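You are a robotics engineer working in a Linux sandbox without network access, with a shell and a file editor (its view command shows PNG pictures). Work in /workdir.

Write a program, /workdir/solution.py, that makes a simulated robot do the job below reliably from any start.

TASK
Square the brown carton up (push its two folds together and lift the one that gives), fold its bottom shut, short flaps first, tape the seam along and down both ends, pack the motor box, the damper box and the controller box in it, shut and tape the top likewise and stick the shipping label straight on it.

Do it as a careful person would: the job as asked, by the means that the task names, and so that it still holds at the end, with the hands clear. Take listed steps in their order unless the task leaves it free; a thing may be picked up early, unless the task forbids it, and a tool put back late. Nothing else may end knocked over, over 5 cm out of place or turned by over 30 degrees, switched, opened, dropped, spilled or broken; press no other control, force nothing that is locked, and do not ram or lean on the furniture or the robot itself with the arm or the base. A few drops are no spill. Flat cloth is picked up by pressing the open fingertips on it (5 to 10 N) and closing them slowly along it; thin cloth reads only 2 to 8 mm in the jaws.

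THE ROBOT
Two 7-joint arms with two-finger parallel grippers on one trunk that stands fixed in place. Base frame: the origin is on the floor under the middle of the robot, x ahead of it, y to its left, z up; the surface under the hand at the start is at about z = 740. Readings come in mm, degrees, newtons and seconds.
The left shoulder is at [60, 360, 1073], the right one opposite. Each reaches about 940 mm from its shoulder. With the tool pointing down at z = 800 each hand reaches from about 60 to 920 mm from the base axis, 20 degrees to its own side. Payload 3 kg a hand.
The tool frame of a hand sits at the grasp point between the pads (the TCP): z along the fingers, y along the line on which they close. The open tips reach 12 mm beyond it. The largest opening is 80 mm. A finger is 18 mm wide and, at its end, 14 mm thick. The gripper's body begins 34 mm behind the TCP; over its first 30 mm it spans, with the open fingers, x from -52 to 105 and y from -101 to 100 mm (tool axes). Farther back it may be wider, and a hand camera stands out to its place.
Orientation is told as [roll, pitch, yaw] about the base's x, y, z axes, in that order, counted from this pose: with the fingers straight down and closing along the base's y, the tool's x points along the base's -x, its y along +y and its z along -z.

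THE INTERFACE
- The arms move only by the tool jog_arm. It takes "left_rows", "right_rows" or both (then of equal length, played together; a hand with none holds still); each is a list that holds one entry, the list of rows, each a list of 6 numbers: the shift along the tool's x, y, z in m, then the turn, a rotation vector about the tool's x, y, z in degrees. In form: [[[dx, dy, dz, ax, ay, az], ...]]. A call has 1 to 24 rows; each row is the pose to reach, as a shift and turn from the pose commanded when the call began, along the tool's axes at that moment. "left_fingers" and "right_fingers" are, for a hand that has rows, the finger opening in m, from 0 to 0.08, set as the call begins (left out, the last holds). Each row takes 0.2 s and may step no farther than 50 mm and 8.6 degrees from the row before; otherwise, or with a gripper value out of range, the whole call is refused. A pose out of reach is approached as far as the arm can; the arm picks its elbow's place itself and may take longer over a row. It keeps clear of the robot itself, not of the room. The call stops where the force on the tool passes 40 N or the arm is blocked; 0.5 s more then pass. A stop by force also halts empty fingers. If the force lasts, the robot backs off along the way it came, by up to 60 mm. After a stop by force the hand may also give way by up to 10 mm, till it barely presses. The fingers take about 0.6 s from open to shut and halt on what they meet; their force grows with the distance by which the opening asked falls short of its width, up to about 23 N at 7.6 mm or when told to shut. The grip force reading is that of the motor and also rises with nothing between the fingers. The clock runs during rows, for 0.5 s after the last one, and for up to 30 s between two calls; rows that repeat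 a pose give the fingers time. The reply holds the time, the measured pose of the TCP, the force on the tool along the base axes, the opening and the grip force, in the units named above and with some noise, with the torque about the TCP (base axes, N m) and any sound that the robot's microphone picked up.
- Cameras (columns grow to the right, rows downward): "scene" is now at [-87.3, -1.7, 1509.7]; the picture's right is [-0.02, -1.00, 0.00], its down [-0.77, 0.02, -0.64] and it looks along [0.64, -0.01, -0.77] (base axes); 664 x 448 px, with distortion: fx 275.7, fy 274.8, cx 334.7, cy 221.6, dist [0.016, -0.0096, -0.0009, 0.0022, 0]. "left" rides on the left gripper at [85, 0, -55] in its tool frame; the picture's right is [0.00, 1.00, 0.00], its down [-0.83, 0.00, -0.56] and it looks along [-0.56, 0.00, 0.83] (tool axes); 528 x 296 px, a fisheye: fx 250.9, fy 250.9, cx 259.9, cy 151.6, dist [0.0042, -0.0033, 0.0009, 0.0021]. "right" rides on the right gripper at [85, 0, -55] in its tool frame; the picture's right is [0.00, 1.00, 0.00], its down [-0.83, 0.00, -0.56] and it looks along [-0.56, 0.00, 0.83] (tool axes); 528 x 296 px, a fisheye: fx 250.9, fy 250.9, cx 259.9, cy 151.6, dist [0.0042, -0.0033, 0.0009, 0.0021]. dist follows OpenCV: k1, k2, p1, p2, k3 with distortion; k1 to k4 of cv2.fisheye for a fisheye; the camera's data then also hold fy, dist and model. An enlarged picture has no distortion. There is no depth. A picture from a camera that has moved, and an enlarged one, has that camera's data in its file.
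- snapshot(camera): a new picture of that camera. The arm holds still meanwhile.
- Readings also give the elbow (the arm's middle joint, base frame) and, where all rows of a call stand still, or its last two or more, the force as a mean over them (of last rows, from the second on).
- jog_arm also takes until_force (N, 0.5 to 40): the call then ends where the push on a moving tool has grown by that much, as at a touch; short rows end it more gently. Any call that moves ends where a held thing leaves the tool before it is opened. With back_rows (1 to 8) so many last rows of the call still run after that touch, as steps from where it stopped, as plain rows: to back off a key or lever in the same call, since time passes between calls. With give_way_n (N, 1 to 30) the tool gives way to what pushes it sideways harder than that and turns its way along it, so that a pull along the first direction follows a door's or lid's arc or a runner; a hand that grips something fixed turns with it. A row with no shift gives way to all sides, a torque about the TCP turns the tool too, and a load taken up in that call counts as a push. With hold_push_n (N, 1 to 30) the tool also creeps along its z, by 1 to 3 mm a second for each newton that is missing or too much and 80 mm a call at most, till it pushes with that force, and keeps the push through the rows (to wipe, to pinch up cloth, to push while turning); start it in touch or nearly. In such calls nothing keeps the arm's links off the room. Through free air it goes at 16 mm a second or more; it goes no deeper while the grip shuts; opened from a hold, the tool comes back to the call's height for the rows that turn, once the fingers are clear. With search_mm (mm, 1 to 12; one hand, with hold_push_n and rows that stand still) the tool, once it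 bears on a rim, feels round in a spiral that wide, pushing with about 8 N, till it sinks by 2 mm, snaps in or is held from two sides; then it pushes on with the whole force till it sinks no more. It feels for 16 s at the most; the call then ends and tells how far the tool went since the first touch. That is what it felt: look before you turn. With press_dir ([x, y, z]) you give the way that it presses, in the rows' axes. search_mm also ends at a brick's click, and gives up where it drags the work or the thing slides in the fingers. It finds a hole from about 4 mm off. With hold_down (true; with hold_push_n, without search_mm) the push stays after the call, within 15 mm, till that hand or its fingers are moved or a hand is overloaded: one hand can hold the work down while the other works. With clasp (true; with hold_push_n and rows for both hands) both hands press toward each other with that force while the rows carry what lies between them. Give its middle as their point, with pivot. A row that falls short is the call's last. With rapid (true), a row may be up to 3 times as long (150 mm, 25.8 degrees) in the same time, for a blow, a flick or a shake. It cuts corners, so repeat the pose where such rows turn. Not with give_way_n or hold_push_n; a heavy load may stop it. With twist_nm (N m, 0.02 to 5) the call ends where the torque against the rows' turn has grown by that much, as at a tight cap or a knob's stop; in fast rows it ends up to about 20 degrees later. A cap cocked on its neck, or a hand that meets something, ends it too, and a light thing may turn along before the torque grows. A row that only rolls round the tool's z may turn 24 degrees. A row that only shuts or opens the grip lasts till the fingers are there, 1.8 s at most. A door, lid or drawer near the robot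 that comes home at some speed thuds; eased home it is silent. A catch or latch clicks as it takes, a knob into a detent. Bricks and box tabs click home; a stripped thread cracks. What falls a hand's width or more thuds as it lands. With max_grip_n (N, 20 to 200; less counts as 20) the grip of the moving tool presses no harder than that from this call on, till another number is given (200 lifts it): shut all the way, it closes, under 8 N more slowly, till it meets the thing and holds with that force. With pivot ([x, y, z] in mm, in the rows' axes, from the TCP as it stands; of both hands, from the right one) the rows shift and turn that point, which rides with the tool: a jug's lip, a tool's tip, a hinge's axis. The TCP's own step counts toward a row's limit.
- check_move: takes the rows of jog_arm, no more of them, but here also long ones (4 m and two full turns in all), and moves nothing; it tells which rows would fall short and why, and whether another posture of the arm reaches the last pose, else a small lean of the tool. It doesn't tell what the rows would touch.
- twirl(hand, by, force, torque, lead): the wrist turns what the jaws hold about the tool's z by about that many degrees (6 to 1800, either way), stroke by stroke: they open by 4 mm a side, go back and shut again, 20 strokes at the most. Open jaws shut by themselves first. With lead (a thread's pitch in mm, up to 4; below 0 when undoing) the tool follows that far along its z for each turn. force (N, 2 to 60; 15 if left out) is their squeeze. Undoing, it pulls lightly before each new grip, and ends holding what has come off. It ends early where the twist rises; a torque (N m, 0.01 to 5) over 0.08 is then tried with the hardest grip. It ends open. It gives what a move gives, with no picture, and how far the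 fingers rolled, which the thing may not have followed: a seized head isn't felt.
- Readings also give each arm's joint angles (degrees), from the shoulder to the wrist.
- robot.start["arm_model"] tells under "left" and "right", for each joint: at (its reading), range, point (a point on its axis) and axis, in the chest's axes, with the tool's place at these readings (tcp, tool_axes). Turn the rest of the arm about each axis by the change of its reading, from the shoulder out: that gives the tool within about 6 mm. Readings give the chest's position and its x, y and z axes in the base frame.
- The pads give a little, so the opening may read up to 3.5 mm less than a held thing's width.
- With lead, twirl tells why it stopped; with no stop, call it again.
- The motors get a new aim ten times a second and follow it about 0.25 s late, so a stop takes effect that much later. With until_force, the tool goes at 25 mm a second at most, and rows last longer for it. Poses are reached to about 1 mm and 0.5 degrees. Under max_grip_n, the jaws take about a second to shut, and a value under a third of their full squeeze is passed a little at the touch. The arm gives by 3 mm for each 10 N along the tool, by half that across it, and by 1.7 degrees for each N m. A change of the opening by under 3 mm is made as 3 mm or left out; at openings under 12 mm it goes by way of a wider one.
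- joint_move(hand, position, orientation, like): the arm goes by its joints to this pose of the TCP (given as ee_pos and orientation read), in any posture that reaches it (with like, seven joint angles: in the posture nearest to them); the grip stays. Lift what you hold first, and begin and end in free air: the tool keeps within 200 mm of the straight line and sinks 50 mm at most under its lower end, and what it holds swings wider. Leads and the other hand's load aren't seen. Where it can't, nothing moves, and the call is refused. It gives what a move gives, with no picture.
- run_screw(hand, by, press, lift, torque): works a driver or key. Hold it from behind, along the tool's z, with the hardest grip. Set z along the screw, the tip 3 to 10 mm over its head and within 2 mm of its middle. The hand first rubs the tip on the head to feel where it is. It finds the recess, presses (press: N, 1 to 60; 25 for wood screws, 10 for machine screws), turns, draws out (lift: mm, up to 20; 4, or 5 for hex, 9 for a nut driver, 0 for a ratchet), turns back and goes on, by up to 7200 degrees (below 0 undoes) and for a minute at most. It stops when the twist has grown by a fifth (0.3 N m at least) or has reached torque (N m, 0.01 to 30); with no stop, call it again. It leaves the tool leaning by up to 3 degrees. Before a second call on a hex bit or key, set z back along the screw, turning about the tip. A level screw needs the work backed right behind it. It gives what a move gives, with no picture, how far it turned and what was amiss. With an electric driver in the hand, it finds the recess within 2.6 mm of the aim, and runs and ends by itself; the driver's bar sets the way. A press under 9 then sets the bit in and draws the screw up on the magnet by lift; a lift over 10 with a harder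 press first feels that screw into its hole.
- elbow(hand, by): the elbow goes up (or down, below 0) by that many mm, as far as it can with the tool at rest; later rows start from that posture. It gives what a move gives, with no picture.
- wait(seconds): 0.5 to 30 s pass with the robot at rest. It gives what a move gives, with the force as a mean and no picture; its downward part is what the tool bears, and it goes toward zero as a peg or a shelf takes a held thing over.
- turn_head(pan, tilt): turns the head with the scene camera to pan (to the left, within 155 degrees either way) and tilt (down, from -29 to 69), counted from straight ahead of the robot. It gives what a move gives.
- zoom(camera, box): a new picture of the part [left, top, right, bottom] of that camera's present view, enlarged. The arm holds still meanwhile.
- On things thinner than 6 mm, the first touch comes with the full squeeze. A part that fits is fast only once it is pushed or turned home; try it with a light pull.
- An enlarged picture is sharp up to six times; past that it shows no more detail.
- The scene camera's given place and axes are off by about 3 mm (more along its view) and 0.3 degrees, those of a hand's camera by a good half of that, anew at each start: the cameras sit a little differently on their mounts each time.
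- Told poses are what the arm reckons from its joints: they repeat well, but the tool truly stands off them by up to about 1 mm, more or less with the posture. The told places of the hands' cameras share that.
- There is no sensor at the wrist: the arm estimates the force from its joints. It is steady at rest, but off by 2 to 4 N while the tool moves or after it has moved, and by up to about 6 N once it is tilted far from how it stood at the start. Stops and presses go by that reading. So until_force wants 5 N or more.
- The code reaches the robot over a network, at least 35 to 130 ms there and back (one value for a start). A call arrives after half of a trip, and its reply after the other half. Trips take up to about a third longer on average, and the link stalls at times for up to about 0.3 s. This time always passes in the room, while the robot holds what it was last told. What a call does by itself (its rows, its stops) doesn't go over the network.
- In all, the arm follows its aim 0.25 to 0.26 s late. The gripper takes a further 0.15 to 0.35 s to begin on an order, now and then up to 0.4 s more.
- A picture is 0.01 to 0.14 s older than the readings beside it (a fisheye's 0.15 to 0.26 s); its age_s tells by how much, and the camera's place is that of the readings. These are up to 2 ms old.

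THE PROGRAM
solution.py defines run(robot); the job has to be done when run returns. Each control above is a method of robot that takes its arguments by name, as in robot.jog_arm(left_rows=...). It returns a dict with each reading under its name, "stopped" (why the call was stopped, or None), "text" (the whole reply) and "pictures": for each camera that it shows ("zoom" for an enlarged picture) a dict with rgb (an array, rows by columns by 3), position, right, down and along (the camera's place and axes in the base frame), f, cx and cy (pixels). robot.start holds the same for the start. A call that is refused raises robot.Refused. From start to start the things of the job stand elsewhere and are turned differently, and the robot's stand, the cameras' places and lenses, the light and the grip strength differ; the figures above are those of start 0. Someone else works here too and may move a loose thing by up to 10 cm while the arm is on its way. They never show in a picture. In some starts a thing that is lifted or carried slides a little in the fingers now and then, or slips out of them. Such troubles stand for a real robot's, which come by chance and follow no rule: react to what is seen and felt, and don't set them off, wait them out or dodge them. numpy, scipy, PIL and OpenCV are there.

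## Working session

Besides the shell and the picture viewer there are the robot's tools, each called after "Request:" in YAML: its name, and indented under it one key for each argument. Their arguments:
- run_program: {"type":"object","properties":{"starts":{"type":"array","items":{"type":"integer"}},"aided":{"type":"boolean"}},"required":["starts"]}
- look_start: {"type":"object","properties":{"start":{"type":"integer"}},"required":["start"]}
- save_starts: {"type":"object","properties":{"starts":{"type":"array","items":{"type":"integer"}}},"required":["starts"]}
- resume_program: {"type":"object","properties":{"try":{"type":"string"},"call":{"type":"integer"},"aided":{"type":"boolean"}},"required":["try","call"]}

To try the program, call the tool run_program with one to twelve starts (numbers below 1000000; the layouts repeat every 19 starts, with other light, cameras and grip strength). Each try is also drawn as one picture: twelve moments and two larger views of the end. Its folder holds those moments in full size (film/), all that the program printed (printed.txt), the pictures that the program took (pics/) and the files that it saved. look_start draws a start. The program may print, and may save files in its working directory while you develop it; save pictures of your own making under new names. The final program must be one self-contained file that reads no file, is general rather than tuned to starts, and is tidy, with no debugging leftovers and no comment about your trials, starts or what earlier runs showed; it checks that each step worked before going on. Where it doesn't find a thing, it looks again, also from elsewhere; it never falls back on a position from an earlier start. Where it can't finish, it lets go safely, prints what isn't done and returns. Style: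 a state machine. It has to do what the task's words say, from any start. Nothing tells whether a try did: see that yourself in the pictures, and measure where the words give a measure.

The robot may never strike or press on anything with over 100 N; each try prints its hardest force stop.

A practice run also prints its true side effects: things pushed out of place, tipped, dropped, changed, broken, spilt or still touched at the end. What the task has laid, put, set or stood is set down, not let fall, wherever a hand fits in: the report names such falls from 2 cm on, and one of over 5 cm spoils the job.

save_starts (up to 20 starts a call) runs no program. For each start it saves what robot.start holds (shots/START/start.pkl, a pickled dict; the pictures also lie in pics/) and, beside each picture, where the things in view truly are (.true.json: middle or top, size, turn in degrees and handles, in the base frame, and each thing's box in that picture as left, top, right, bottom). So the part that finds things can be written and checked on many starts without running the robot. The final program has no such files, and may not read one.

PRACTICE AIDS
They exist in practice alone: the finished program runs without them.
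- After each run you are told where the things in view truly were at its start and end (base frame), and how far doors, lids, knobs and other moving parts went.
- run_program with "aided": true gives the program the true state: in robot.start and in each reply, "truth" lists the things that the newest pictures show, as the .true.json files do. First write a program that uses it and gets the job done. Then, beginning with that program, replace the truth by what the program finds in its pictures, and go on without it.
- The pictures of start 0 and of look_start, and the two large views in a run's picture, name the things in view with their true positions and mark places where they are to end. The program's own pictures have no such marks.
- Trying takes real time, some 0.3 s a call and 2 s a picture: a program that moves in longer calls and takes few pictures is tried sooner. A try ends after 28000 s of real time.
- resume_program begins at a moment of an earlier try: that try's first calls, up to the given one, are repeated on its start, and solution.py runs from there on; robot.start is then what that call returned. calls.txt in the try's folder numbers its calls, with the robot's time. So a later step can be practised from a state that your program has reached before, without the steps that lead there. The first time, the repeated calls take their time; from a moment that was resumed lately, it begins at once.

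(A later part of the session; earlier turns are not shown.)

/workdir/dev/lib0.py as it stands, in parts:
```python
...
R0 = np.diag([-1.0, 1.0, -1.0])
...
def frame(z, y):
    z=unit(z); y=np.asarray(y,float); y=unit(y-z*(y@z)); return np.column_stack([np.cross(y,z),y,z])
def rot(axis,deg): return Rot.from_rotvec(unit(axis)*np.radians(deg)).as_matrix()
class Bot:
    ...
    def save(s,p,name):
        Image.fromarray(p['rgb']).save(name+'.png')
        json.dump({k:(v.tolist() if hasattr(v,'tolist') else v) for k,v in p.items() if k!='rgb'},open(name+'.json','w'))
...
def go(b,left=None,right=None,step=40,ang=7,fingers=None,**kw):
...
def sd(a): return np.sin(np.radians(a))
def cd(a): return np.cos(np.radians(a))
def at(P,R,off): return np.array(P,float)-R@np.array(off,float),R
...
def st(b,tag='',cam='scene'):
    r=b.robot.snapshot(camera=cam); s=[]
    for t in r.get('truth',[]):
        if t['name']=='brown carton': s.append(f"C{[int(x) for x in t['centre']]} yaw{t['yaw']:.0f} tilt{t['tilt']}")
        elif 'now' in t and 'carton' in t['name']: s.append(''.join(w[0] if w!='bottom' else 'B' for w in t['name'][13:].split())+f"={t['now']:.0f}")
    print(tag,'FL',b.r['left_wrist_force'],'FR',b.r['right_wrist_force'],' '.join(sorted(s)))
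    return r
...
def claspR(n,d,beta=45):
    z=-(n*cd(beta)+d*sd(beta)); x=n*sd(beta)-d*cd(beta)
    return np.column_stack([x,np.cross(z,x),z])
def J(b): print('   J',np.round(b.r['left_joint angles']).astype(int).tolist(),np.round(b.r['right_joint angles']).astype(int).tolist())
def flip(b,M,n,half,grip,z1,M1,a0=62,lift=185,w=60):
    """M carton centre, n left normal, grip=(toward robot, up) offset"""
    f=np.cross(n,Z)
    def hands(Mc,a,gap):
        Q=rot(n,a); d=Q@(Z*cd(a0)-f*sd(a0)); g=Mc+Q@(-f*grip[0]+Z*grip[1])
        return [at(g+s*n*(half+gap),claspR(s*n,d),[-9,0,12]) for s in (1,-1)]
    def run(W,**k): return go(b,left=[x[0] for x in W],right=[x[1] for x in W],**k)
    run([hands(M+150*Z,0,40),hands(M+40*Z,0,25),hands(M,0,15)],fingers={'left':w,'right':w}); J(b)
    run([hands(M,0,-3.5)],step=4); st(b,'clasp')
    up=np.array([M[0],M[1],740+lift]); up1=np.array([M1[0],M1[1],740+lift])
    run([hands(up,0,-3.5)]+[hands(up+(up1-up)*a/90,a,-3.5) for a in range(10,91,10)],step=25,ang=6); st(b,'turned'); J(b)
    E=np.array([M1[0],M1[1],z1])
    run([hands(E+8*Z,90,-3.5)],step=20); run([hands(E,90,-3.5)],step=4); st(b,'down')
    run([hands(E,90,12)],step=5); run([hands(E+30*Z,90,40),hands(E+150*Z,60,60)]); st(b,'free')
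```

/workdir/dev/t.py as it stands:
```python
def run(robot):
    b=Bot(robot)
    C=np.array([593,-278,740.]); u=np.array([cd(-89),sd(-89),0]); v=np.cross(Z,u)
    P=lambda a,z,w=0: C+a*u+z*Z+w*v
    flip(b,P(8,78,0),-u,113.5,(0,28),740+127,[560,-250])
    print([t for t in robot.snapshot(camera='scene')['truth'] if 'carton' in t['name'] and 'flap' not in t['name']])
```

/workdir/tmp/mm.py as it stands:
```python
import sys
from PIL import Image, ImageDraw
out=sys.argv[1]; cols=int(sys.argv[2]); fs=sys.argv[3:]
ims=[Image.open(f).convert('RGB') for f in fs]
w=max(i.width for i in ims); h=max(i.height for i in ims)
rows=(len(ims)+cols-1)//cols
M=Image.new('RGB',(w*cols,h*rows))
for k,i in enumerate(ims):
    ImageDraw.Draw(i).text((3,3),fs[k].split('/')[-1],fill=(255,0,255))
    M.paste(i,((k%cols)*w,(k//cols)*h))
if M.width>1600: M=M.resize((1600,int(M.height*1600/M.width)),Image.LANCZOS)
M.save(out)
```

Request:
resume_program:
  try: "017_start5"
  call: 25
  aided: true

```text
start 5: the program ran to its end; ended at 63 s after 12 calls; force stops 1, the hardest at 40 N; side effects: none; picture: runs/024_start5/film.png
truly, at the start (base frame, mm): brown carton middle [605.0, -264.0, 742.0], turned -85.0 degrees; motor box middle [489.0, -48.0, 765.0], turned 121.0 degrees; brown carton inside top [561.0, -268.0, 818.0], turned -85.0 degrees; damper box middle [478.0, 47.0, 757.0], turned 40.0 degrees; controller box middle [583.0, 98.0, 755.0], turned 84.0 degrees; shipping label middle [697.0, -33.0, 815.0], turned -106.0 degrees; brown carton back bottom flap middle [529.0, -421.0, 751.0], turned to 0.0 degrees (shut 90.0, open 0.0); brown carton back wall middle [618.0, -414.0, 751.0], turned to 178.0 degrees (shut 90.0, open 0.0); brown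 carton front bottom flap middle [517.0, -272.0, 742.0], turned to 0.0 degrees (shut 90.0, open 0.0); landing cloth middle [545.0, 239.0, 760.0], its own corners [[571.0, 339.0, 741.0], [606.0, 260.0, 756.0], [576.0, 188.0, 782.0], [428.0, 276.0, 741.0]], 23% lying open; brown carton left bottom flap middle [518.0, -236.0, 748.0], turned to 0.0 degrees (shut 90.0, open 0.0); brown carton back top flap middle [706.0, -406.0, 751.0], turned to 0.0 degrees (shut 90.0, open 0.0); brown carton left wall middle [603.0, -229.0, 748.0], turned to 2.0 degrees (shut 90.0, open 0.0); brown carton front top flap middle [694.0, -257.0, 742.0], turned to 0.0 degrees (shut 90.0, open 0.0); label feeder middle [723.0, -40.0, 777.0], turned -106.0 degrees; brown carton left top flap middle [687.0, -222.0, 748.0], turned to 0.0 degrees (shut 90.0, open 0.0)
truly, at the end (base frame, mm): brown carton middle [580.0, -232.0, 742.0], turned -87.0 degrees; motor box middle [489.0, -48.0, 765.0], turned 121.0 degrees; brown carton inside top [536.0, -235.0, 818.0], turned -87.0 degrees; damper box middle [478.0, 47.0, 757.0], turned 40.0 degrees; controller box middle [583.0, 98.0, 755.0], turned 84.0 degrees; shipping label middle [694.0, -22.0, 815.0], turned -112.0 degrees; brown carton back wall middle [586.0, -325.0, 863.0], turned to 128.6 degrees (shut 90.0, open 0.0); brown carton back bottom flap middle [497.0, -330.0, 863.0], turned to 0.0 degrees (shut 90.0, open 0.0); brown carton back top flap middle [674.0, -320.0, 862.0], turned to 1.5 degrees (shut 90.0, open 0.0); brown carton right wall middle [589.0, -390.0, 801.0], turned to 51.4 degrees (shut 90.0, open 0.0); brown carton right bottom flap middle [505.0, -395.0, 801.0], turned to 0.0 degrees (shut 90.0, open 0.0); brown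 carton right top flap middle [674.0, -385.0, 801.0], turned to -0.0 degrees (shut 90.0, open 0.0); brown carton left wall middle [577.0, -167.0, 804.0], turned to 51.4 degrees (shut 90.0, open 0.0); brown carton left top flap middle [662.0, -163.0, 803.0], turned to 1.2 degrees (shut 90.0, open 0.0); brown carton left bottom flap middle [492.0, -172.0, 804.0], turned to 0.0 degrees (shut 90.0, open 0.0); label feeder middle [718.0, -31.0, 777.0], turned -112.0 degrees
truly, parts that move: brown carton back bottom flap turns from 90 (shut) to 0 (open) degrees: 0 at the start, 0 to 0 on the way, 0 at the end; brown carton back wall turns from 90 (shut) to 0 (open) degrees: 178 at the start, 96.3 to 178 on the way, 128.6 at the end; brown carton front bottom flap turns from 90 (shut) to 0 (open) degrees: 0 at the start, 0 to 1.2 on the way, 1.1 at the end; brown carton left bottom flap turns from 90 (shut) to 0 (open) degrees: 0 at the start, 0 to 0 on the way, 0 at the end; brown carton back top flap turns from 90 (shut) to 0 (open) degrees: 0 at the start, -1.3 to 1.5 on the way, 1.5 at the end; brown carton left wall turns from 90 (shut) to 0 (open) degrees: 2 at the start, 2 to 83.7 on the way, 51.4 at the end; brown carton front top flap turns from 90 (shut) to 0 (open) degrees: 0 at the start, 0 to 0 on the way, 0 at the end; brown carton left top flap turns from 90 (shut) to 0 (open) degrees: 0 at the start, 0 to 1.6 on the way, 1.2 at the end
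SHORT ['left hand out of reach, approached as far as the arm can: row 22 (row 22: joint 5 at its end (1 is at the shoulder); short by 26.0 mm and 1.0 degrees)']
STOP None
   J [97, 54, -59, 110, 164, 39, -193] [76, -84, -110, 139, -22, 13, -153]
SHORT ['left hand out of reach, approached as far as the arm can: row 5 (row 5: joint 5, 7 at its end (1 is at the shoulder); short by 6.0 mm and 1.0 degrees)']
STOP None
clasp FL [-1.9, -0.3, 2.3] FR [-0.8, -2.7, -1.2] C[593, -278, 742] yaw-89 tilt0 bBf=0 btf=-1 bw=96 fBf=1 lBf=0 ltf=2 lw=84 rBf=0 rw=84
turned FL [-1.3, 0.5, 1.6] FR [2.5, -3.6, 3.9] C[593, -278, 742] yaw-89 tilt0 bBf=0 btf=-1 bw=98 fBf=1 lBf=0 ltf=2 lw=82 rBf=0 rw=82
   J [60, 45, -37, 90, 83, 77, -86] [112, -49, -118, 108, 1, 76, -83]
STOP stopped in row 3 (right hand): the force on the tool passed its limit at 40 N (the readings are from after the stop); the commanded pose is now the measured one
down FL [-0.1, -0.8, 3.7] FR [-1.2, -2.6, 1.8] C[580, -232, 742] yaw-87 tilt0 bBf=0 btf=2 bw=145 fBf=1 lBf=0 ltf=1 lw=35 rBf=0 rw=35
free FL [-2.0, 1.2, 0.9] FR [-0.2, -2.6, -2.1] C[580, -232, 742] yaw-87 tilt0 bBf=0 btf=2 bw=129 lBf=0 ltf=1 lw=51 rBf=0 rw=51
[{'name': 'brown carton', 'centre': [580.0, -232.0, 742.0], 'size': [220.0, 101.0, 4.0], 'yaw': -87.0, 'tilt': 0, 'foot_top_z': [740.0, 743.0]}, {'name': 'brown carton inside', 'top': [536.0, -235.0, 818.0], 'size': [208.0, 138.0], 'yaw': -87.0}, {'name': 'brown carton back wall', 'centre': [586.0, -325.0, 863.0], 'moves': 'turns', 'axis': [-1.0, -0.06, 0.0], 'pivot': [592.0, -435.0, 861.0], 'now': 128.6, 'shut_open': [90.0, 0.0]}, {'name': 'brown carton right wall', 'centre': [589.0, -390.0, 801.0], 'moves': 'turns', 'axis': [-1.0, -0.06, 0.0], 'pivot': [587.0, -342.0, 743.0], 'now': 51.4, 'shut_open': [90.0, 0.0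]}, {'name': 'brown carton left wall', 'centre': [577.0, -167.0, 804.0], 'moves': 'turns', 'axis': [-1.0, -0.06, 0.0], 'pivot': [580.0, -215.0, 861.0], 'now': 51.4, 'shut_open': [90.0, 0.0]}]
```

```bash
cd /workdir; python - <<'EOF'
import pickle,numpy as np
d=pickle.load(open('shots/0/start.pkl','rb'))
for h in('left','right'):
    m=d['arm_model'][h]; print(h)
    for k in m: print('  ',k,np.round(np.array(m[k],float),3).tolist() if not isinstance(m[k],str) else m[k])
EOF
```

```text
left
   at [-0.87, -10.37, 4.54, 131.94, 0.95, 58.39, 3.12]
   range [[-164.0, 164.0], [-99.0, 99.0], [-164.0, 164.0], [6.0, 174.0], [-164.0, 164.0], [-33.0, 179.0], [-209.0, 119.0]]
   point [[60.0, 360.0, 0.0], [60.0, 360.0, 0.0], [3.2, 359.1, 310.8], [84.1, 353.8, 325.6], [453.8, 332.5, 194.7], [453.8, 332.5, 194.7], [541.7, 327.7, 87.7]]
   axis [[0.0, 0.0, -1.0], [-0.015, 1.0, 0.0], [0.18, 0.003, -0.984], [0.063, 0.998, 0.014], [-0.85, 0.046, 0.524], [0.054, 0.998, 0.0], [-0.0, -0.0, 1.0]]
   slides [0.0, 0.0, 0.0, 0.0, 0.0, 0.0, 0.0]
   tcp [541.7, 327.7, -12.3]
   tool_axes [[-1.0, -0.0, -0.0], [-0.0, 1.0, 0.0], [0.0, 0.0, -1.0]]
right
   at [13.29, -7.36, 5.76, 133.06, 0.92, 54.3, 18.47]
   range [[-164.0, 164.0], [-99.0, 99.0], [-164.0, 164.0], [6.0, 174.0], [-164.0, 164.0], [-33.0, 179.0], [-209.0, 119.0]]
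   point [[60.0, -360.0, 0.0], [60.0, -360.0, 0.0], [20.6, -369.3, 313.4], [97.9, -342.5, 323.9], [438.8, -227.2, 166.6], [438.8, -227.2, 166.6], [522.3, -199.4, 59.6]]
   axis [[0.0, 0.0, 1.0], [-0.23, 0.973, 0.0], [-0.125, -0.03, 0.992], [-0.326, 0.945, -0.013], [0.77, 0.257, -0.584], [-0.317, 0.948, 0.0], [-0.0, 0.0, -1.0]]
   slides [0.0, 0.0, 0.0, 0.0, 0.0, 0.0, 0.0]
   tcp [522.2, -199.4, -40.4]
   tool_axes [[-1.0, 0.0, 0.0], [0.0, 1.0, 0.0], [-0.0, 0.0, -1.0]]
```

```bash
cd /workdir; cat > dev/ik.py <<'EOF'
import numpy as np
LIM=np.array([[-164,164],[-99,99],[-164,164],[6,174],[-164,164],[-33,179],[-209,119.]])
def Rz(a):
    c,s,o=np.cos(a),np.sin(a),np.zeros_like(a); return np.moveaxis(np.array([[c,-s,o],[s,c,o],[o,o,o+1]]),[0,1],[-2,-1])
def Ry(a):
    c,s,o=np.cos(a),np.sin(a),np.zeros_like(a); return np.moveaxis(np.array([[c,o,s],[o,o+1,o],[-s,o,c]]),[0,1],[-2,-1])
MIR=np.diag([1,-1,1.]); SH=np.array([60,-360,1073.])
def wrap(a): return (a+np.pi)%(2*np.pi)-np.pi
def sols(h,p,R,dq=1.5):
    if h=='left': p=MIR@p; R=MIR@R@MIR
    q7=np.radians(np.arange(-209,119,dq)); R6=R@Rz(-q7); W=p-R6@np.array([-88,0,207.]); D=SH-W; d=np.linalg.norm(D,axis=1)
    a,b=np.hypot(82.5,316),np.hypot(82.5,384)
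    with np.errstate(invalid='ignore'):
        q4=np.arccos((d*d-a*a-b*b)/(2*a*b))+np.arctan2(82.5,316)+np.arctan2(82.5,384)
        s4=Ry(-q4)@np.array([-82.5,0,-316])-np.array([-82.5,0,384]); s6=np.einsum('nji,nj->ni',R6,D)
        out=[]
        for sg in (1,-1):
            q6=wrap(np.arctan2(-s6[:,0],s6[:,2])+sg*np.arccos(s4[:,2]/np.hypot(s6[:,0],s6[:,2])))
            t=np.einsum('nij,nj->ni',Ry(q6),s6); q5=wrap(np.arctan2(s4[:,1],s4[:,0])-np.arctan2(t[:,1],t[:,0]))
            R3=R6@Ry(-q6)@Rz(-q5)@Ry(-q4); E=SH+R3@np.array([82.5,0,316])
            for s2 in (1,-1):
                q2=s2*np.arccos(R3[:,2,2]); q1=np.arctan2(s2*R3[:,1,2],s2*R3[:,0,2]); q3=np.arctan2(s2*R3[:,2,1],-s2*R3[:,2,0])
                out.append(np.column_stack([np.degrees(np.column_stack([q1,q2,q3,q4,q5,q6,q7])),E,W]))
    o=np.vstack(out); o=o[~np.isnan(o).any(1)]
    m=np.minimum(o[:,:7]-LIM[:,0],LIM[:,1]-o[:,:7]); m[:,3]=np.minimum(m[:,3],(o[:,3]-27)*.7)
    ax=o[:,10:13]-SH; ax/=np.linalg.norm(ax,axis=1)[:,None]; e=o[:,7:10]-SH; e-=ax*(e*ax).sum(1)[:,None]
    up=np.array([0,0,1.])-ax*ax[:,2:3]; side=np.cross(ax,up); sw=np.degrees(np.arctan2((e*side).sum(1),(e*up).sum(1)))
    return o,m.min(1),sw   # sw>0: elbow outward
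def best(h,p,R,swr=(-35,70),j5=140):
    o,m,sw=sols(h,np.array(p,float),R)
    if not len(o): return -99,None,None
    k=(sw>swr[0])&(sw<swr[1])&(np.abs(o[:,4])<j5)&(np.abs(o[:,0])<110)
    if not k.any(): return -98,None,None
    sc=np.where(k,np.minimum(m,40)-0.1*np.abs(sw),-999); i=sc.argmax()
    return m[i],np.round(o[i,:7]).astype(int).tolist(),round(sw[i])
def rep(h,W,tag='',v=False):
    r=[best(h,*w) for w in W]
    print(tag,h[0],' '.join(f'{x[0]:.0f}/{x[2]}' for x in r))
    if v:
        for x in r: print('      ',x[1])
EOF
cat > tmp/k1.py <<'EOF'
import sys; sys.path.insert(0,'/workdir/dev')
from lib0 import *; from ik import *
print(best('right',[522.3,-199.2,1032.7],R0), best('left',[541.6,327.9,1060.8],R0))
for x,y in ((540,-80),(540,-200),(630,-200),(630,-80)):
  for half in (113.5,78.5):
   for beta in (45,):
    for h,s in (('left',1),('right',-1)):
        W=[at([x,y+s*half,860],claspR(s*Y,Z*cd(a)-X*sd(a),beta),[-9,0,12]) for a in (75,60,45,30,0,-30,-45,-60,-75)]
        rep(h,W,f'{x},{y} half {half} beta {beta}')
EOF
python tmp/k1.py
```

```text
(np.float64(40.95307808711246), [18, -7, 2, 133, 0, 54, 19], 0) (np.float64(42.05427234884718), [5, -10, -1, 132, 0, 58, 4], 0)
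540,-80 half 113.5 beta 45 l -29/69 -19/70 -8/50 37/-28 47/4 59/-1 56/0 51/-1 46/-2
540,-80 half 113.5 beta 45 r 33/61 31/50 25/55 30/-31 39/1 53/0 60/-1 54/1 48/0
540,-80 half 78.5 beta 45 l -31/69 -22/67 -10/46 36/-22 50/1 60/-2 55/-1 49/-2 44/3
540,-80 half 78.5 beta 45 r 30/36 26/41 20/48 31/-29 40/2 54/0 60/0 54/-2 48/1
540,-200 half 113.5 beta 45 l -32/70 -26/27 -11/28 34/-13 59/-3 54/-1 49/1 44/1 39/0
540,-200 half 113.5 beta 45 r 25/70 20/67 26/68 30/32 40/1 56/-1 57/-1 51/0 45/-1
540,-200 half 78.5 beta 45 l -38/0 -26/0 -10/20 34/-10 59/6 51/1 46/-3 41/4 36/3
540,-200 half 78.5 beta 45 r 31/64 28/68 27/62 29/38 40/-1 54/0 59/0 52/1 46/0
630,-200 half 113.5 beta 45 l -18/69 -11/48 20/-19 40/-3 50/-1 40/0 32/-1 23/3 13/8
630,-200 half 113.5 beta 45 r 14/53 15/64 35/60 40/31 58/0 49/-1 41/1 32/-1 23/2
630,-200 half 78.5 beta 45 l -18/69 -11/37 2/32 42/0 47/3 36/0 28/-2 18/-1 2/16
630,-200 half 78.5 beta 45 r 25/65 19/66 30/62 40/34 57/1 50/0 43/2 34/1 25/0
630,-80 half 113.5 beta 45 l -16/69 -6/70 24/-33 40/-21 58/0 48/2 41/1 33/1 26/3
630,-80 half 113.5 beta 45 r 36/56 32/61 26/59 39/42 57/1 51/-1 44/1 36/1 28/2
630,-80 half 78.5 beta 45 l -17/69 -9/65 25/-33 40/-16 57/3 46/0 39/-1 31/4 23/-1
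630,-80 half 78.5 beta 45 r 35/47 30/55 25/59 38/-31 57/2 51/-1 44/2 36/1 29/3
```

```bash
cd /workdir; sed -i 's/flip(b,P(8,78,0),-u,113.5,(0,28),740+127,\[560,-250\])/flip(b,P(8,78,0),-u,113.5,(0,0),740+127,[540,-260],a0=32)/' dev/t.py; sed -i 's/hands(E+150\*Z,60,60)/hands(E+150*Z,50,60)/' dev/lib0.py; cat dev/lib0.py dev/t.py > solution.py
```

```text
(no output)
```

Request:
resume_program:
  try: "017_start5"
  call: 25
  aided: true

```text
start 5: the program ran to its end; ended at 60 s after 12 calls; force stops 1, the hardest at 46 N; side effects: none; picture: runs/025_start5/film.png
truly, at the start (base frame, mm): brown carton middle [605.0, -264.0, 742.0], turned -85.0 degrees; motor box middle [489.0, -48.0, 765.0], turned 121.0 degrees; brown carton inside top [561.0, -268.0, 818.0], turned -85.0 degrees; damper box middle [478.0, 47.0, 757.0], turned 40.0 degrees; controller box middle [583.0, 98.0, 755.0], turned 84.0 degrees; shipping label middle [697.0, -33.0, 815.0], turned -106.0 degrees; brown carton back bottom flap middle [529.0, -421.0, 751.0], turned to 0.0 degrees (shut 90.0, open 0.0); brown carton back wall middle [618.0, -414.0, 751.0], turned to 178.0 degrees (shut 90.0, open 0.0); brown carton front bottom flap middle [517.0, -272.0, 742.0], turned to 0.0 degrees (shut 90.0, open 0.0); landing cloth middle [545.0, 239.0, 760.0], its own corners [[571.0, 339.0, 741.0], [606.0, 260.0, 756.0], [576.0, 188.0, 782.0], [428.0, 276.0, 741.0]], 23% lying open; brown carton left bottom flap middle [518.0, -236.0, 748.0], turned to 0.0 degrees (shut 90.0, open 0.0); brown carton back top flap middle [706.0, -406.0, 751.0], turned to 0.0 degrees (shut 90.0, open 0.0); brown carton left wall middle [603.0, -229.0, 748.0], turned to 2.0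 degrees (shut 90.0, open 0.0); brown carton front top flap middle [694.0, -257.0, 742.0], turned to 0.0 degrees (shut 90.0, open 0.0); label feeder middle [723.0, -40.0, 777.0], turned -106.0 degrees; brown carton left top flap middle [687.0, -222.0, 748.0], turned to 0.0 degrees (shut 90.0, open 0.0)
truly, at the end (base frame, mm): brown carton middle [504.0, -253.0, 742.0], turned -88.0 degrees; motor box middle [489.0, -48.0, 765.0], turned 121.0 degrees; damper box middle [478.0, 47.0, 757.0], turned 40.0 degrees; controller box middle [583.0, 98.0, 755.0], turned 84.0 degrees; shipping label middle [694.0, -22.0, 815.0], turned -112.0 degrees; brown carton right wall middle [509.0, -372.0, 818.0], turned to 83.7 degrees (shut 90.0, open 0.0); brown carton back wall middle [504.0, -269.0, 895.0], turned to 96.3 degrees (shut 90.0, open 0.0); brown carton left wall middle [499.0, -149.0, 818.0], turned to 83.7 degrees (shut 90.0, open 0.0); brown carton right top flap middle [594.0, -369.0, 818.0], turned to -0.0 degrees (shut 90.0, open 0.0); brown carton left top flap middle [584.0, -146.0, 818.0], turned to 1.7 degrees (shut 90.0, open 0.0); brown carton back top flap middle [593.0, -265.0, 894.0], turned to 0.2 degrees (shut 90.0, open 0.0); brown carton right bottom flap middle [424.0, -376.0, 818.0], turned to 0.0 degrees (shut 90.0, open 0.0); brown carton back bottom flap middle [416.0, -273.0, 895.0], turned to 0.0 degrees (shut 90.0, open 0.0); brown carton left bottom flap middle [414.0, -153.0, 818.0], turned to 0.0 degrees (shut 90.0, open 0.0); label feeder middle [718.0, -31.0, 777.0], turned -112.0 degrees; red tape gun middle [603.0, -654.0, 769.0], turned 11.0 degrees
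truly, parts that move: brown carton back bottom flap turns from 90 (shut) to 0 (open) degrees: 0 at the start, 0 to 0 on the way, 0 at the end; brown carton back wall turns from 90 (shut) to 0 (open) degrees: 178 at the start, 96.3 to 178 on the way, 96.3 at the end; brown carton front bottom flap turns from 90 (shut) to 0 (open) degrees: 0 at the start, 0 to 1.2 on the way, 0.9 at the end; brown carton left bottom flap turns from 90 (shut) to 0 (open) degrees: 0 at the start, 0 to 0 on the way, 0 at the end; brown carton back top flap turns from 90 (shut) to 0 (open) degrees: 0 at the start, -1.3 to 0.2 on the way, 0.2 at the end; brown carton left wall turns from 90 (shut) to 0 (open) degrees: 2 at the start, 2 to 83.7 on the way, 83.7 at the end; brown carton front top flap turns from 90 (shut) to 0 (open) degrees: 0 at the start, 0 to 0 on the way, 0 at the end; brown carton left top flap turns from 90 (shut) to 0 (open) degrees: 0 at the start, -0.1 to 10.8 on the way, 1.7 at the end
   J [11, 58, 33, 107, -13, -25, -70] [-14, 28, -6, 126, 79, 57, -190]
clasp FL [-1.8, 4.8, 0.9] FR [0.9, -7.1, -1.6] C[596, -279, 755] yaw-85 tilt7 bBf=0 btf=-1 bw=104 fBf=1 lBf=0 ltf=2 lw=76 rBf=0 rw=76
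turned FL [-0.6, 0.0, 13.7] FR [0.1, -2.9, 0.6] C[500, -245, 794] yaw-72 tilt22 bBf=0 btf=-1 bw=118 fBf=1 lBf=0 ltf=-0 lw=62 rBf=0 rw=62
   J [-12, 64, 60, 91, 18, 58, -43] [-8, 37, -11, 96, 34, 112, -93]
STOP stopped in row 3 (left hand): the force on the tool passed its limit at 46 N (the readings are from after the stop); the commanded pose is now the measured one
down FL [0.8, 7.0, 4.9] FR [-2.3, -8.7, 0.6] C[503, -247, 773] yaw-88 tilt16 bBf=0 btf=0 bw=114 fBf=1 lBf=0 ltf=4 lw=66 rBf=0 rw=66
free FL [-1.4, 1.0, 1.2] FR [-0.8, -2.4, -1.6] C[504, -253, 742] yaw-88 tilt0 bBf=0 btf=0 bw=96 fBf=1 lBf=0 ltf=2 lw=84 rBf=0 rw=84
[{'name': 'brown carton', 'centre': [504.0, -253.0, 742.0], 'size': [220.0, 101.0, 4.0], 'yaw': -88.0, 'tilt': 0, 'foot_top_z': [740.0, 743.0]}, {'name': 'brown carton right wall', 'centre': [509.0, -372.0, 818.0], 'moves': 'turns', 'axis': [-1.0, -0.04, 0.0], 'pivot': [508.0, -362.0, 743.0], 'now': 83.7, 'shut_open': [90.0, 0.0]}, {'name': 'brown carton back wall', 'centre': [504.0, -269.0, 895.0], 'moves': 'turns', 'axis': [-1.0, -0.04, 0.0], 'pivot': [509.0, -379.0, 893.0], 'now': 96.3, 'shut_open': [90.0, 0.0]}, {'name': 'brown carton left wall', 'centre': [499.0, -149.0, 818.0], 'moves': 'turns', 'axis': [-1.0, -0.04, 0.0], 'pivot': [500.0, -159.0, 893.0], 'now': 83.7, 'shut_open': [90.0, 0.0]}]
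```

```bash
cd /workdir; ls runs/025_start5/film runs/025_start5/pics; python - <<'EOF'
from PIL import Image
import glob
fs=sorted(glob.glob('/workdir/runs/025_start5/pics/*scene.png'))[-6:]
M=Image.new('RGB',(1500,800))
for k,f in enumerate(fs): M.paste(Image.open(f).crop((240,100,490,300)).resize((500,400),Image.LANCZOS),((k%3)*500,(k//3)*400))
M.save('/workdir/tmp/a.png')
EOF
```

```text
runs/025_start5/film:
00_34s.png
01_40s.png
02_46s.png
03_46s.png
04_46s.png
05_51s.png
06_51s.png
07_56s.png
08_60s.png
09_60s.png
10_60s.png
11_60s.png

runs/025_start5/pics:
039_scene.json
039_scene.png
042_scene.json
042_scene.png
045_scene.json
045_scene.png
048_scene.json
048_scene.png
049_scene.json
049_scene.png
```

View /workdir/tmp/a.png

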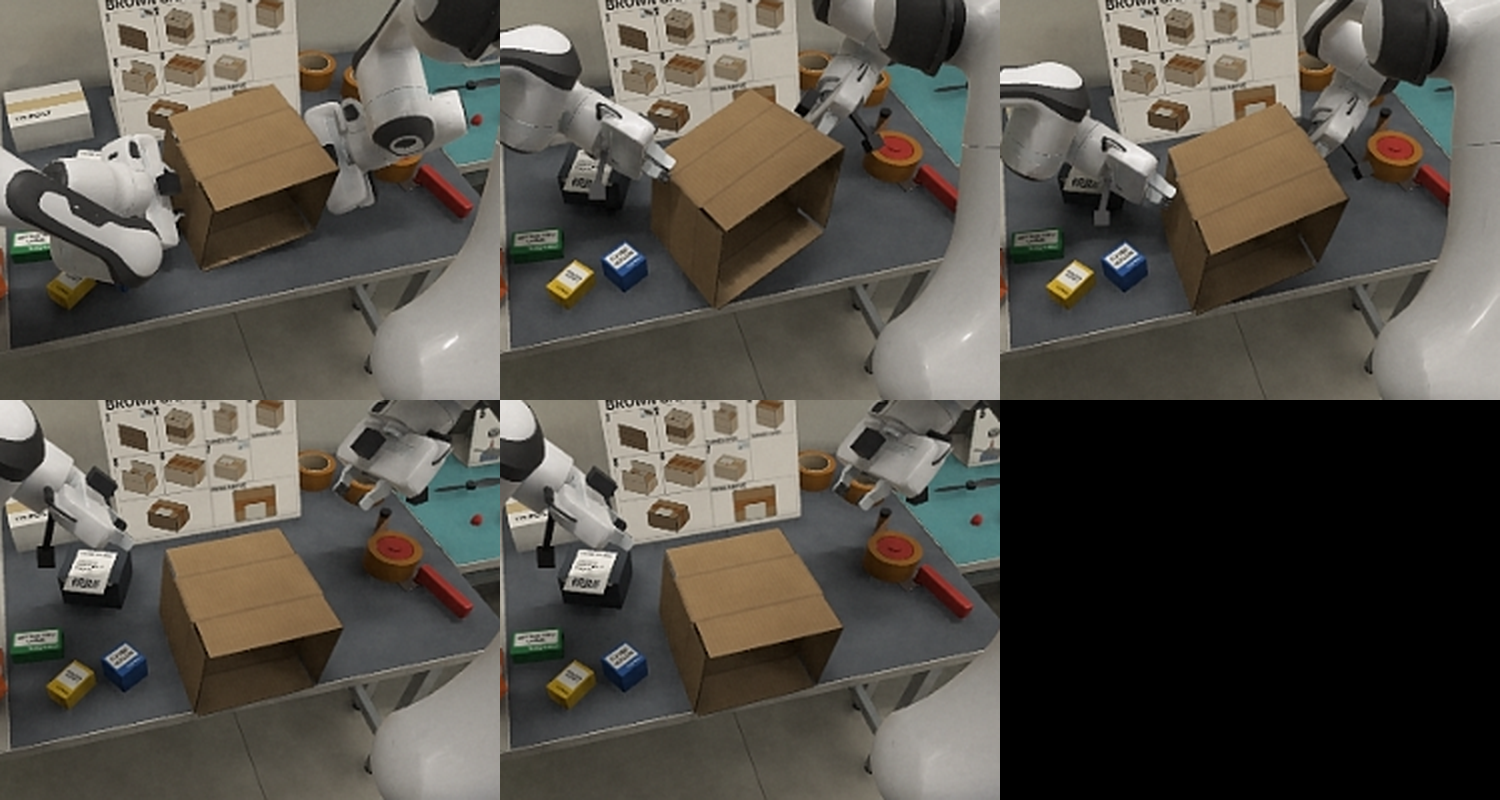

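```bash
cd /workdir; python tmp/mm.py tmp/a.png 2 tmp/h_frontz.png tmp/h_sidez.png tmp/h_side2z.png tmp/h_frontcz.png
```

```text
(no output)
```

View /workdir/tmp/a.png

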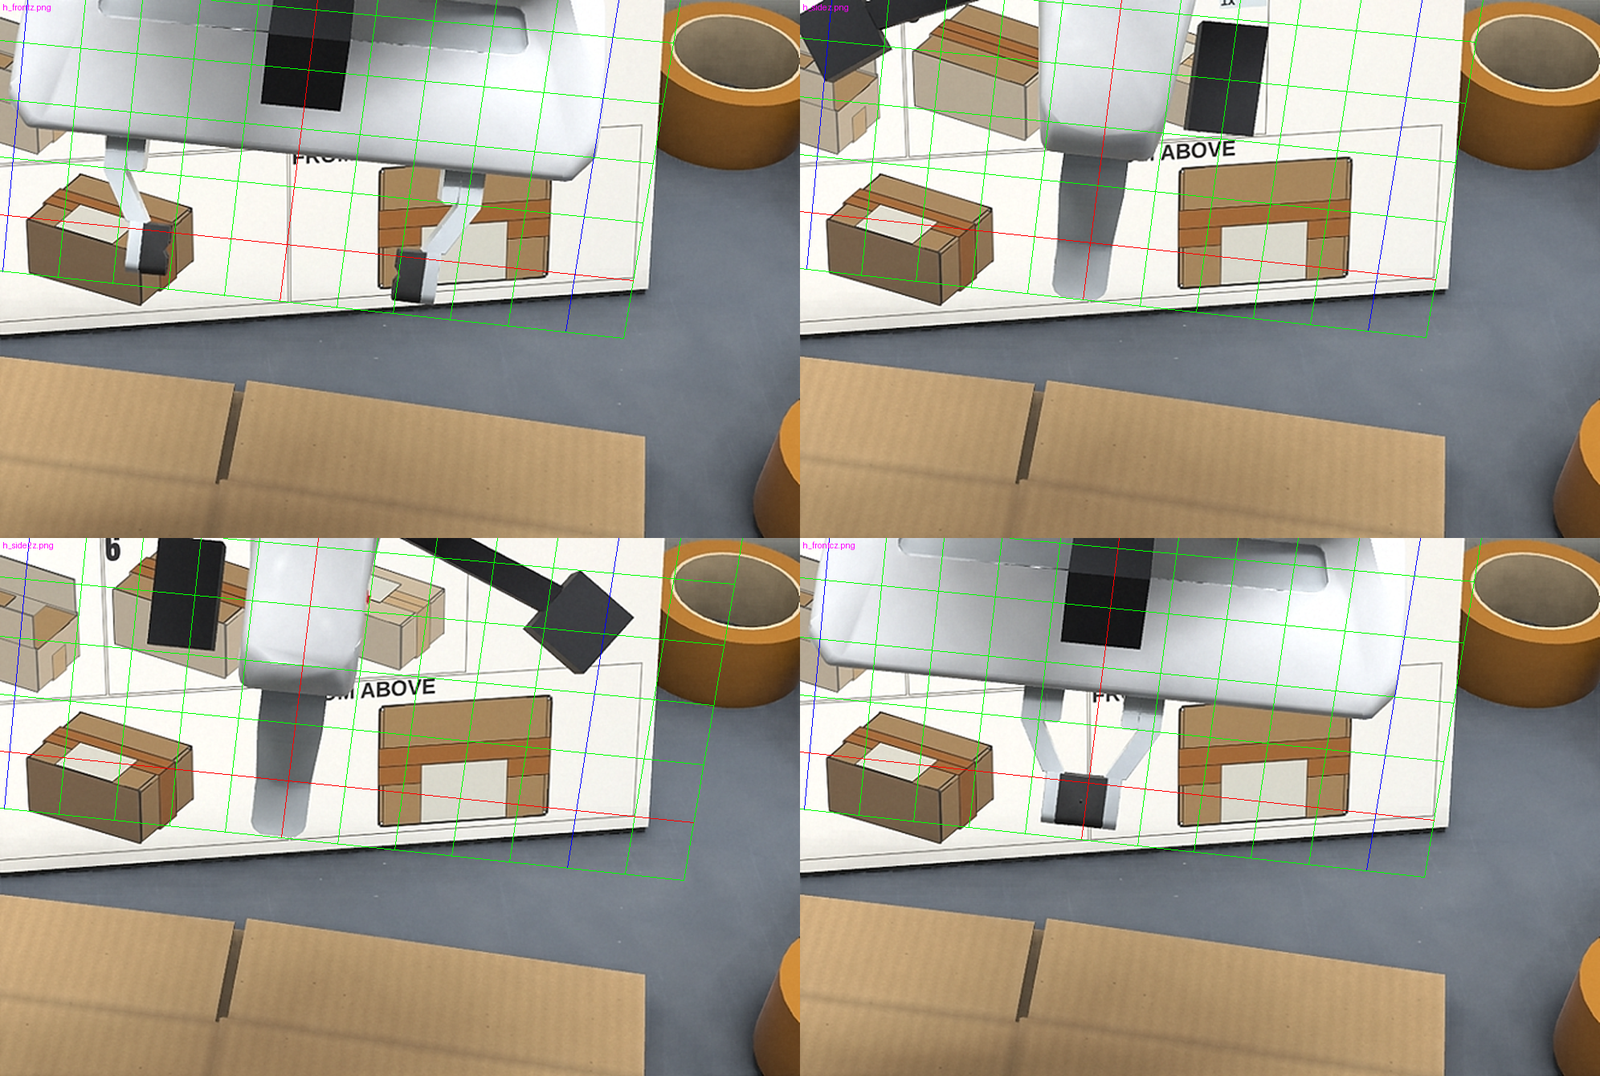

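```bash
cd /workdir; cat > tmp/k2.py <<'EOF'
import sys; sys.path.insert(0,'/workdir/dev')
from lib0 import *; from ik import *
for x,y in ((500,-100),(500,-200),(560,-60),(560,-130),(560,-200),(630,-100),(630,-200)):
  for yaw in (0,20,40):
    v=np.array([cd(yaw),sd(yaw),0]); u=np.cross(v,Z); C=np.array([x,y,740.])
    for h,s in (('left',1),('left',-1),('right',1),('right',-1)):
        RH=frame(v,s*Z); g=C+154*Z-105*v; mid=RH.T@(C+78*Z-g)
        W=[(g-45*v,RH),(g,RH)]+[at(C+175*Z,rot(u,-a)@RH,mid) for a in (0,20,45,70,90)]
        r=[best(h,*w)[0] for w in W]
        if min(r)>8: rep(h,W,f'{x},{y} yaw {yaw} s {s}')
EOF
python tmp/k2.py
```

```text
500,-100 yaw 0 s 1 l 44/0 46/-3 41/3 43/10 52/0 57/0 42/0
500,-100 yaw 0 s -1 l 44/0 46/-3 41/3 43/10 40/3 26/69 10/66
500,-100 yaw 0 s 1 r 12/-2 15/0 9/0 19/-35 25/1 24/-34 26/-34
500,-100 yaw 0 s -1 r 12/-2 15/0 9/0 19/-35 25/1 40/13 58/0
500,-100 yaw 20 s 1 l 55/-5 56/-11 60/-11 59/-4 60/-1 55/0 46/1
500,-100 yaw 20 s -1 l 55/-5 56/-11 60/-11 59/-4 48/-1 40/46 32/68
500,-100 yaw 40 s 1 l 31/-1 36/-6 40/1 45/-2 50/0 52/0 51/-1
500,-100 yaw 40 s -1 l 31/-1 36/-6 40/1 45/-2 50/0 40/4 40/35
500,-200 yaw 0 s 1 l 58/0 58/-5 60/-6 60/-13 54/-1 42/-1 23/0
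500,-200 yaw 20 s 1 l 38/3 39/-8 43/-9 45/0 45/-1 39/-1 30/-2
500,-200 yaw 20 s -1 l 38/3 39/-8 43/-9 45/0 45/-1 37/40 27/56
560,-60 yaw 0 s 1 l 40/-2 43/1 39/-1 43/3 53/-1 54/0 37/-1
560,-60 yaw 0 s -1 l 40/-2 43/1 39/-1 43/3 39/13 18/65 10/-33
560,-60 yaw 0 s 1 r 22/-1 26/-3 21/-2 31/-33 38/11 20/-34 22/-33
560,-60 yaw 0 s -1 r 22/-1 26/-3 21/-2 31/-33 38/0 53/0 50/1
560,-60 yaw 20 s 1 l 57/-15 56/17 57/15 57/-4 60/1 53/-1 41/1
560,-60 yaw 20 s -1 l 57/-15 56/17 57/15 57/-4 45/1 36/59 22/64
560,-60 yaw 40 s 1 l 37/-6 40/4 44/4 48/2 51/2 50/0 46/-1
560,-60 yaw 40 s -1 l 37/-6 40/4 44/4 48/2 51/2 40/16 40/53
560,-130 yaw 0 s 1 l 52/-2 53/1 51/-2 54/8 58/-1 45/-1 25/-1
560,-130 yaw 0 s 1 r 12/-3 17/-6 15/-33 26/-35 31/2 31/-35 30/-33
560,-130 yaw 0 s -1 r 12/-3 17/-6 15/-33 26/-35 31/2 45/0 56/0
560,-130 yaw 20 s 1 l 49/-6 49/-11 53/-18 53/-5 50/1 43/0 31/1
560,-130 yaw 20 s -1 l 49/-6 49/-11 53/-18 53/-5 44/1 36/62 22/66
560,-130 yaw 40 s 1 l 18/2 24/-2 29/-2 35/-1 39/-1 40/-1 37/1
560,-130 yaw 40 s -1 l 18/2 24/-2 29/-2 35/-1 39/-1 39/10 36/37
560,-200 yaw 20 s 1 l 36/-12 37/-18 40/-7 41/1 39/0 30/0 12/-2
560,-200 yaw 20 s -1 l 36/-12 37/-18 40/-7 41/1 39/0 28/34 10/29
630,-100 yaw 0 s 1 r 23/-5 32/-33 28/-34 37/-21 32/13 28/-35 25/-33
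630,-100 yaw 0 s -1 r 23/-5 29/-13 28/-34 37/-21 44/-1 60/0 41/0
630,-100 yaw 20 s 1 l 50/15 49/9 52/0 52/-6 48/-1 36/-1 17/-2
630,-100 yaw 20 s -1 l 50/15 49/9 52/0 52/-6 40/7 27/58 10/66
630,-100 yaw 40 s 1 l 21/-6 25/6 30/-12 34/-4 36/0 33/0 26/0
630,-100 yaw 40 s -1 l 21/-6 25/6 30/-12 34/-4 36/0 32/13 26/32
630,-200 yaw 40 s 1 r 18/0 29/65 27/69 33/30 39/-2 54/1 48/0
630,-200 yaw 40 s -1 r 18/0 29/65 27/69 28/36 36/10 54/1 48/0
```

```bash
cd /workdir; cat > dev/t.py <<'EOF'
def run(robot):
    b=Bot(robot)
    C=np.array([593,-278,740.]); u=np.array([cd(-89),sd(-89),0]); v=np.cross(Z,u)
    P=lambda a,z,w=0: C+a*u+z*Z+w*v
    go(b,right=[([500,-560,1100],R0)])
    RH=frame(v,Z); RV=frame(-Z,v)
    g=P(16.5,154.4,-105)
    go(b,left=[(P(-150,260,-150),RV),(P(-50,200,-170),frame(v-Z,v)),(g-50*v,RH)],fingers={'left':40}); J(b)
    go(b,left=[(g,RH)],step=15); go(b,left=[(g,RH)],fingers={'left':0}); st(b,'pinch')
    mid=RH.T@(P(8,78,0)-g)
    go(b,left=[at(P(8,170,0),RH,mid)],step=20); st(b,'up')
    E=np.array([530,-225,740.])
    go(b,left=[at(P(8,185,0)+(E-P(8,0,0))*a/90,rot(Z,a*.9)@rot(u,-a)@RH,mid) for a in range(10,91,10)]+[at(E+150*Z,R0,mid)],step=30); r=st(b,'hang'); J(b)
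    go(b,left=[at(E+127*Z,R0,mid)],step=5); st(b,'down')
    p,R=b.cmd['left']; go(b,left=[(p,R)],fingers={'left':40}); go(b,left=[(p+80*Z,R),([450,50,1100],R)]); r=st(b,'free')
    print([(t['name'][13:],t.get('centre')) for t in r['truth'] if 'carton' in t['name'] and 'flap' not in t['name']])
EOF
cat dev/lib0.py dev/t.py > solution.py
```

```text
(no output)
```

Request:
resume_program:
  try: "017_start5"
  call: 25
  aided: true

```text
start 5: the program ran to its end; ended at 66 s after 15 calls; force stops 1, the hardest at 41 N; side effects: none; picture: runs/026_start5/film.png
truly, at the start (base frame, mm): brown carton middle [605.0, -264.0, 742.0], turned -85.0 degrees; motor box middle [489.0, -48.0, 765.0], turned 121.0 degrees; brown carton inside top [561.0, -268.0, 818.0], turned -85.0 degrees; damper box middle [478.0, 47.0, 757.0], turned 40.0 degrees; controller box middle [583.0, 98.0, 755.0], turned 84.0 degrees; shipping label middle [697.0, -33.0, 815.0], turned -106.0 degrees; brown carton back bottom flap middle [529.0, -421.0, 751.0], turned to 0.0 degrees (shut 90.0, open 0.0); brown carton back wall middle [618.0, -414.0, 751.0], turned to 178.0 degrees (shut 90.0, open 0.0); brown carton front bottom flap middle [517.0, -272.0, 742.0], turned to 0.0 degrees (shut 90.0, open 0.0); landing cloth middle [545.0, 239.0, 760.0], its own corners [[571.0, 339.0, 741.0], [606.0, 260.0, 756.0], [576.0, 188.0, 782.0], [428.0, 276.0, 741.0]], 23% lying open; brown carton left bottom flap middle [518.0, -236.0, 748.0], turned to 0.0 degrees (shut 90.0, open 0.0); brown carton back top flap middle [706.0, -406.0, 751.0], turned to 0.0 degrees (shut 90.0, open 0.0); brown carton left wall middle [603.0, -229.0, 748.0], turned to 2.0 degrees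 (shut 90.0, open 0.0); brown carton front top flap middle [694.0, -257.0, 742.0], turned to 0.0 degrees (shut 90.0, open 0.0); label feeder middle [723.0, -40.0, 777.0], turned -106.0 degrees; brown carton left top flap middle [687.0, -222.0, 748.0], turned to 0.0 degrees (shut 90.0, open 0.0)
truly, at the end (base frame, mm): brown carton middle [631.0, -266.0, 854.0], turned -3.0 degrees; motor box middle [487.0, -47.0, 765.0], turned 123.0 degrees; brown carton inside top [633.0, -215.0, 927.0], turned -3.0 degrees; damper box middle [478.0, 47.0, 757.0], turned 40.0 degrees; controller box middle [583.0, 98.0, 755.0], turned 84.0 degrees; shipping label middle [694.0, -22.0, 815.0], turned -112.0 degrees; brown carton back bottom flap middle [581.0, -163.0, 997.0], turned to -11.7 degrees (shut 90.0, open 0.0); brown carton back wall middle [582.0, -134.0, 914.0], turned to 68.5 degrees (shut 90.0, open 0.0); brown carton left bottom flap middle [493.0, -231.0, 961.0], turned to -0.0 degrees (shut 90.0, open 0.0); brown carton left wall middle [495.0, -195.0, 884.0], turned to 111.5 degrees (shut 90.0, open 0.0); brown carton back top flap middle [584.0, -97.0, 833.0], turned to 0.7 degrees (shut 90.0, open 0.0); brown carton front bottom flap middle [629.0, -302.0, 935.0], turned to 1.2 degrees (shut 90.0, open 0.0); brown carton left top flap middle [497.0, -160.0, 807.0], turned to 1.1 degrees (shut 90.0, open 0.0); red tape gun middle [603.0, -654.0, 769.0], turned 11.0 degrees; landing cloth middle [545.0, 239.0, 760.0], its own corners [[571.0, 339.0, 741.0], [606.0, 260.0, 756.0], [576.0, 188.0, 782.0], [428.0, 276.0, 741.0]], 23% lying open; brown carton right bottom flap middle [717.0, -240.0, 962.0], turned to 0.0 degrees (shut 90.0, open 0.0)
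truly, parts that move: brown carton back bottom flap turns from 90 (shut) to 0 (open) degrees: 0 at the start, -22.7 to 1.4 on the way, -11.7 at the end; brown carton back wall turns from 90 (shut) to 0 (open) degrees: 178 at the start, 45.7 to 178 on the way, 68.5 at the end; brown carton front bottom flap turns from 90 (shut) to 0 (open) degrees: 0 at the start, 0 to 1.2 on the way, 1.2 at the end; brown carton left bottom flap turns from 90 (shut) to 0 (open) degrees: 0 at the start, 0 to 0 on the way, -0 at the end; brown carton back top flap turns from 90 (shut) to 0 (open) degrees: 0 at the start, -2.7 to 0.7 on the way, 0.7 at the end; brown carton left wall turns from 90 (shut) to 0 (open) degrees: 2 at the start, 2 to 134.3 on the way, 111.5 at the end; brown carton front top flap turns from 90 (shut) to 0 (open) degrees: 0 at the start, 0 to 9.4 on the way, 2.6 at the end; brown carton left top flap turns from 90 (shut) to 0 (open) degrees: 0 at the start, 0 to 6.1 on the way, 1.1 at the end
   J [73, 55, 2, 83, -103, 81, 48] [-5, -12, -18, 127, -4, 65, -21]
pinch FL [-0.6, -2.9, 1.4] FR [-0.6, -1.1, 0.1] C[593, -278, 742] yaw-89 tilt0 bBf=0 btf=-1 bw=96 fBf=1 lBf=0 ltf=2 lw=84 rBf=0 rw=84
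up FL [-0.1, -3.1, -0.7] FR [-0.7, -1.1, -0.1] C[589, -278, 831] yaw-88 tilt2 bBf=1 btf=-1 bw=96 fBf=1 lBf=0 ltf=2 lw=84 rBf=0 rw=84
SHORT ['left hand out of reach, approached as far as the arm can: row 7 (row 7: the arm is stretched; short by 11.0 mm and 7.0 degrees)']
STOP None
hang FL [1.1, -3.4, -0.8] FR [-0.3, -0.9, -0.4] C[533, -276, 859] yaw-62 tilt31 bBf=1 btf=-1 bw=97 fBf=1 lBf=0 ltf=2 lw=83 rBf=0 rtf=-0 rw=83
   J [64, 70, 12, 25, -71, 94, 8] [-5, -12, -18, 127, -4, 65, -21]
STOP stopped in row 8 (left hand): the force on the tool passed its limit at 41 N (the readings are from after the stop); the commanded pose is now the measured one
down FL [-0.3, -1.0, 2.2] FR [0.1, -1.3, 0.2] C[631, -261, 855] yaw-4 tilt65 bBf=-23 btf=-2 bw=51 fBf=1 ftf=4 lBf=-0 ltf=1 lw=129 rBf=0 rw=129
free FL [0.4, -2.1, 0.4] FR [-0.3, -0.8, 0.1] C[631, -266, 854] yaw-3 tilt65 bBf=-12 btf=1 bw=68 fBf=1 lBf=-0 ltf=1 lw=112 rBf=0
[('', [631.0, -266.0, 854.0]), ('inside', None), ('back wall', [582.0, -134.0, 914.0]), ('left wall', [495.0, -195.0, 884.0])]
```

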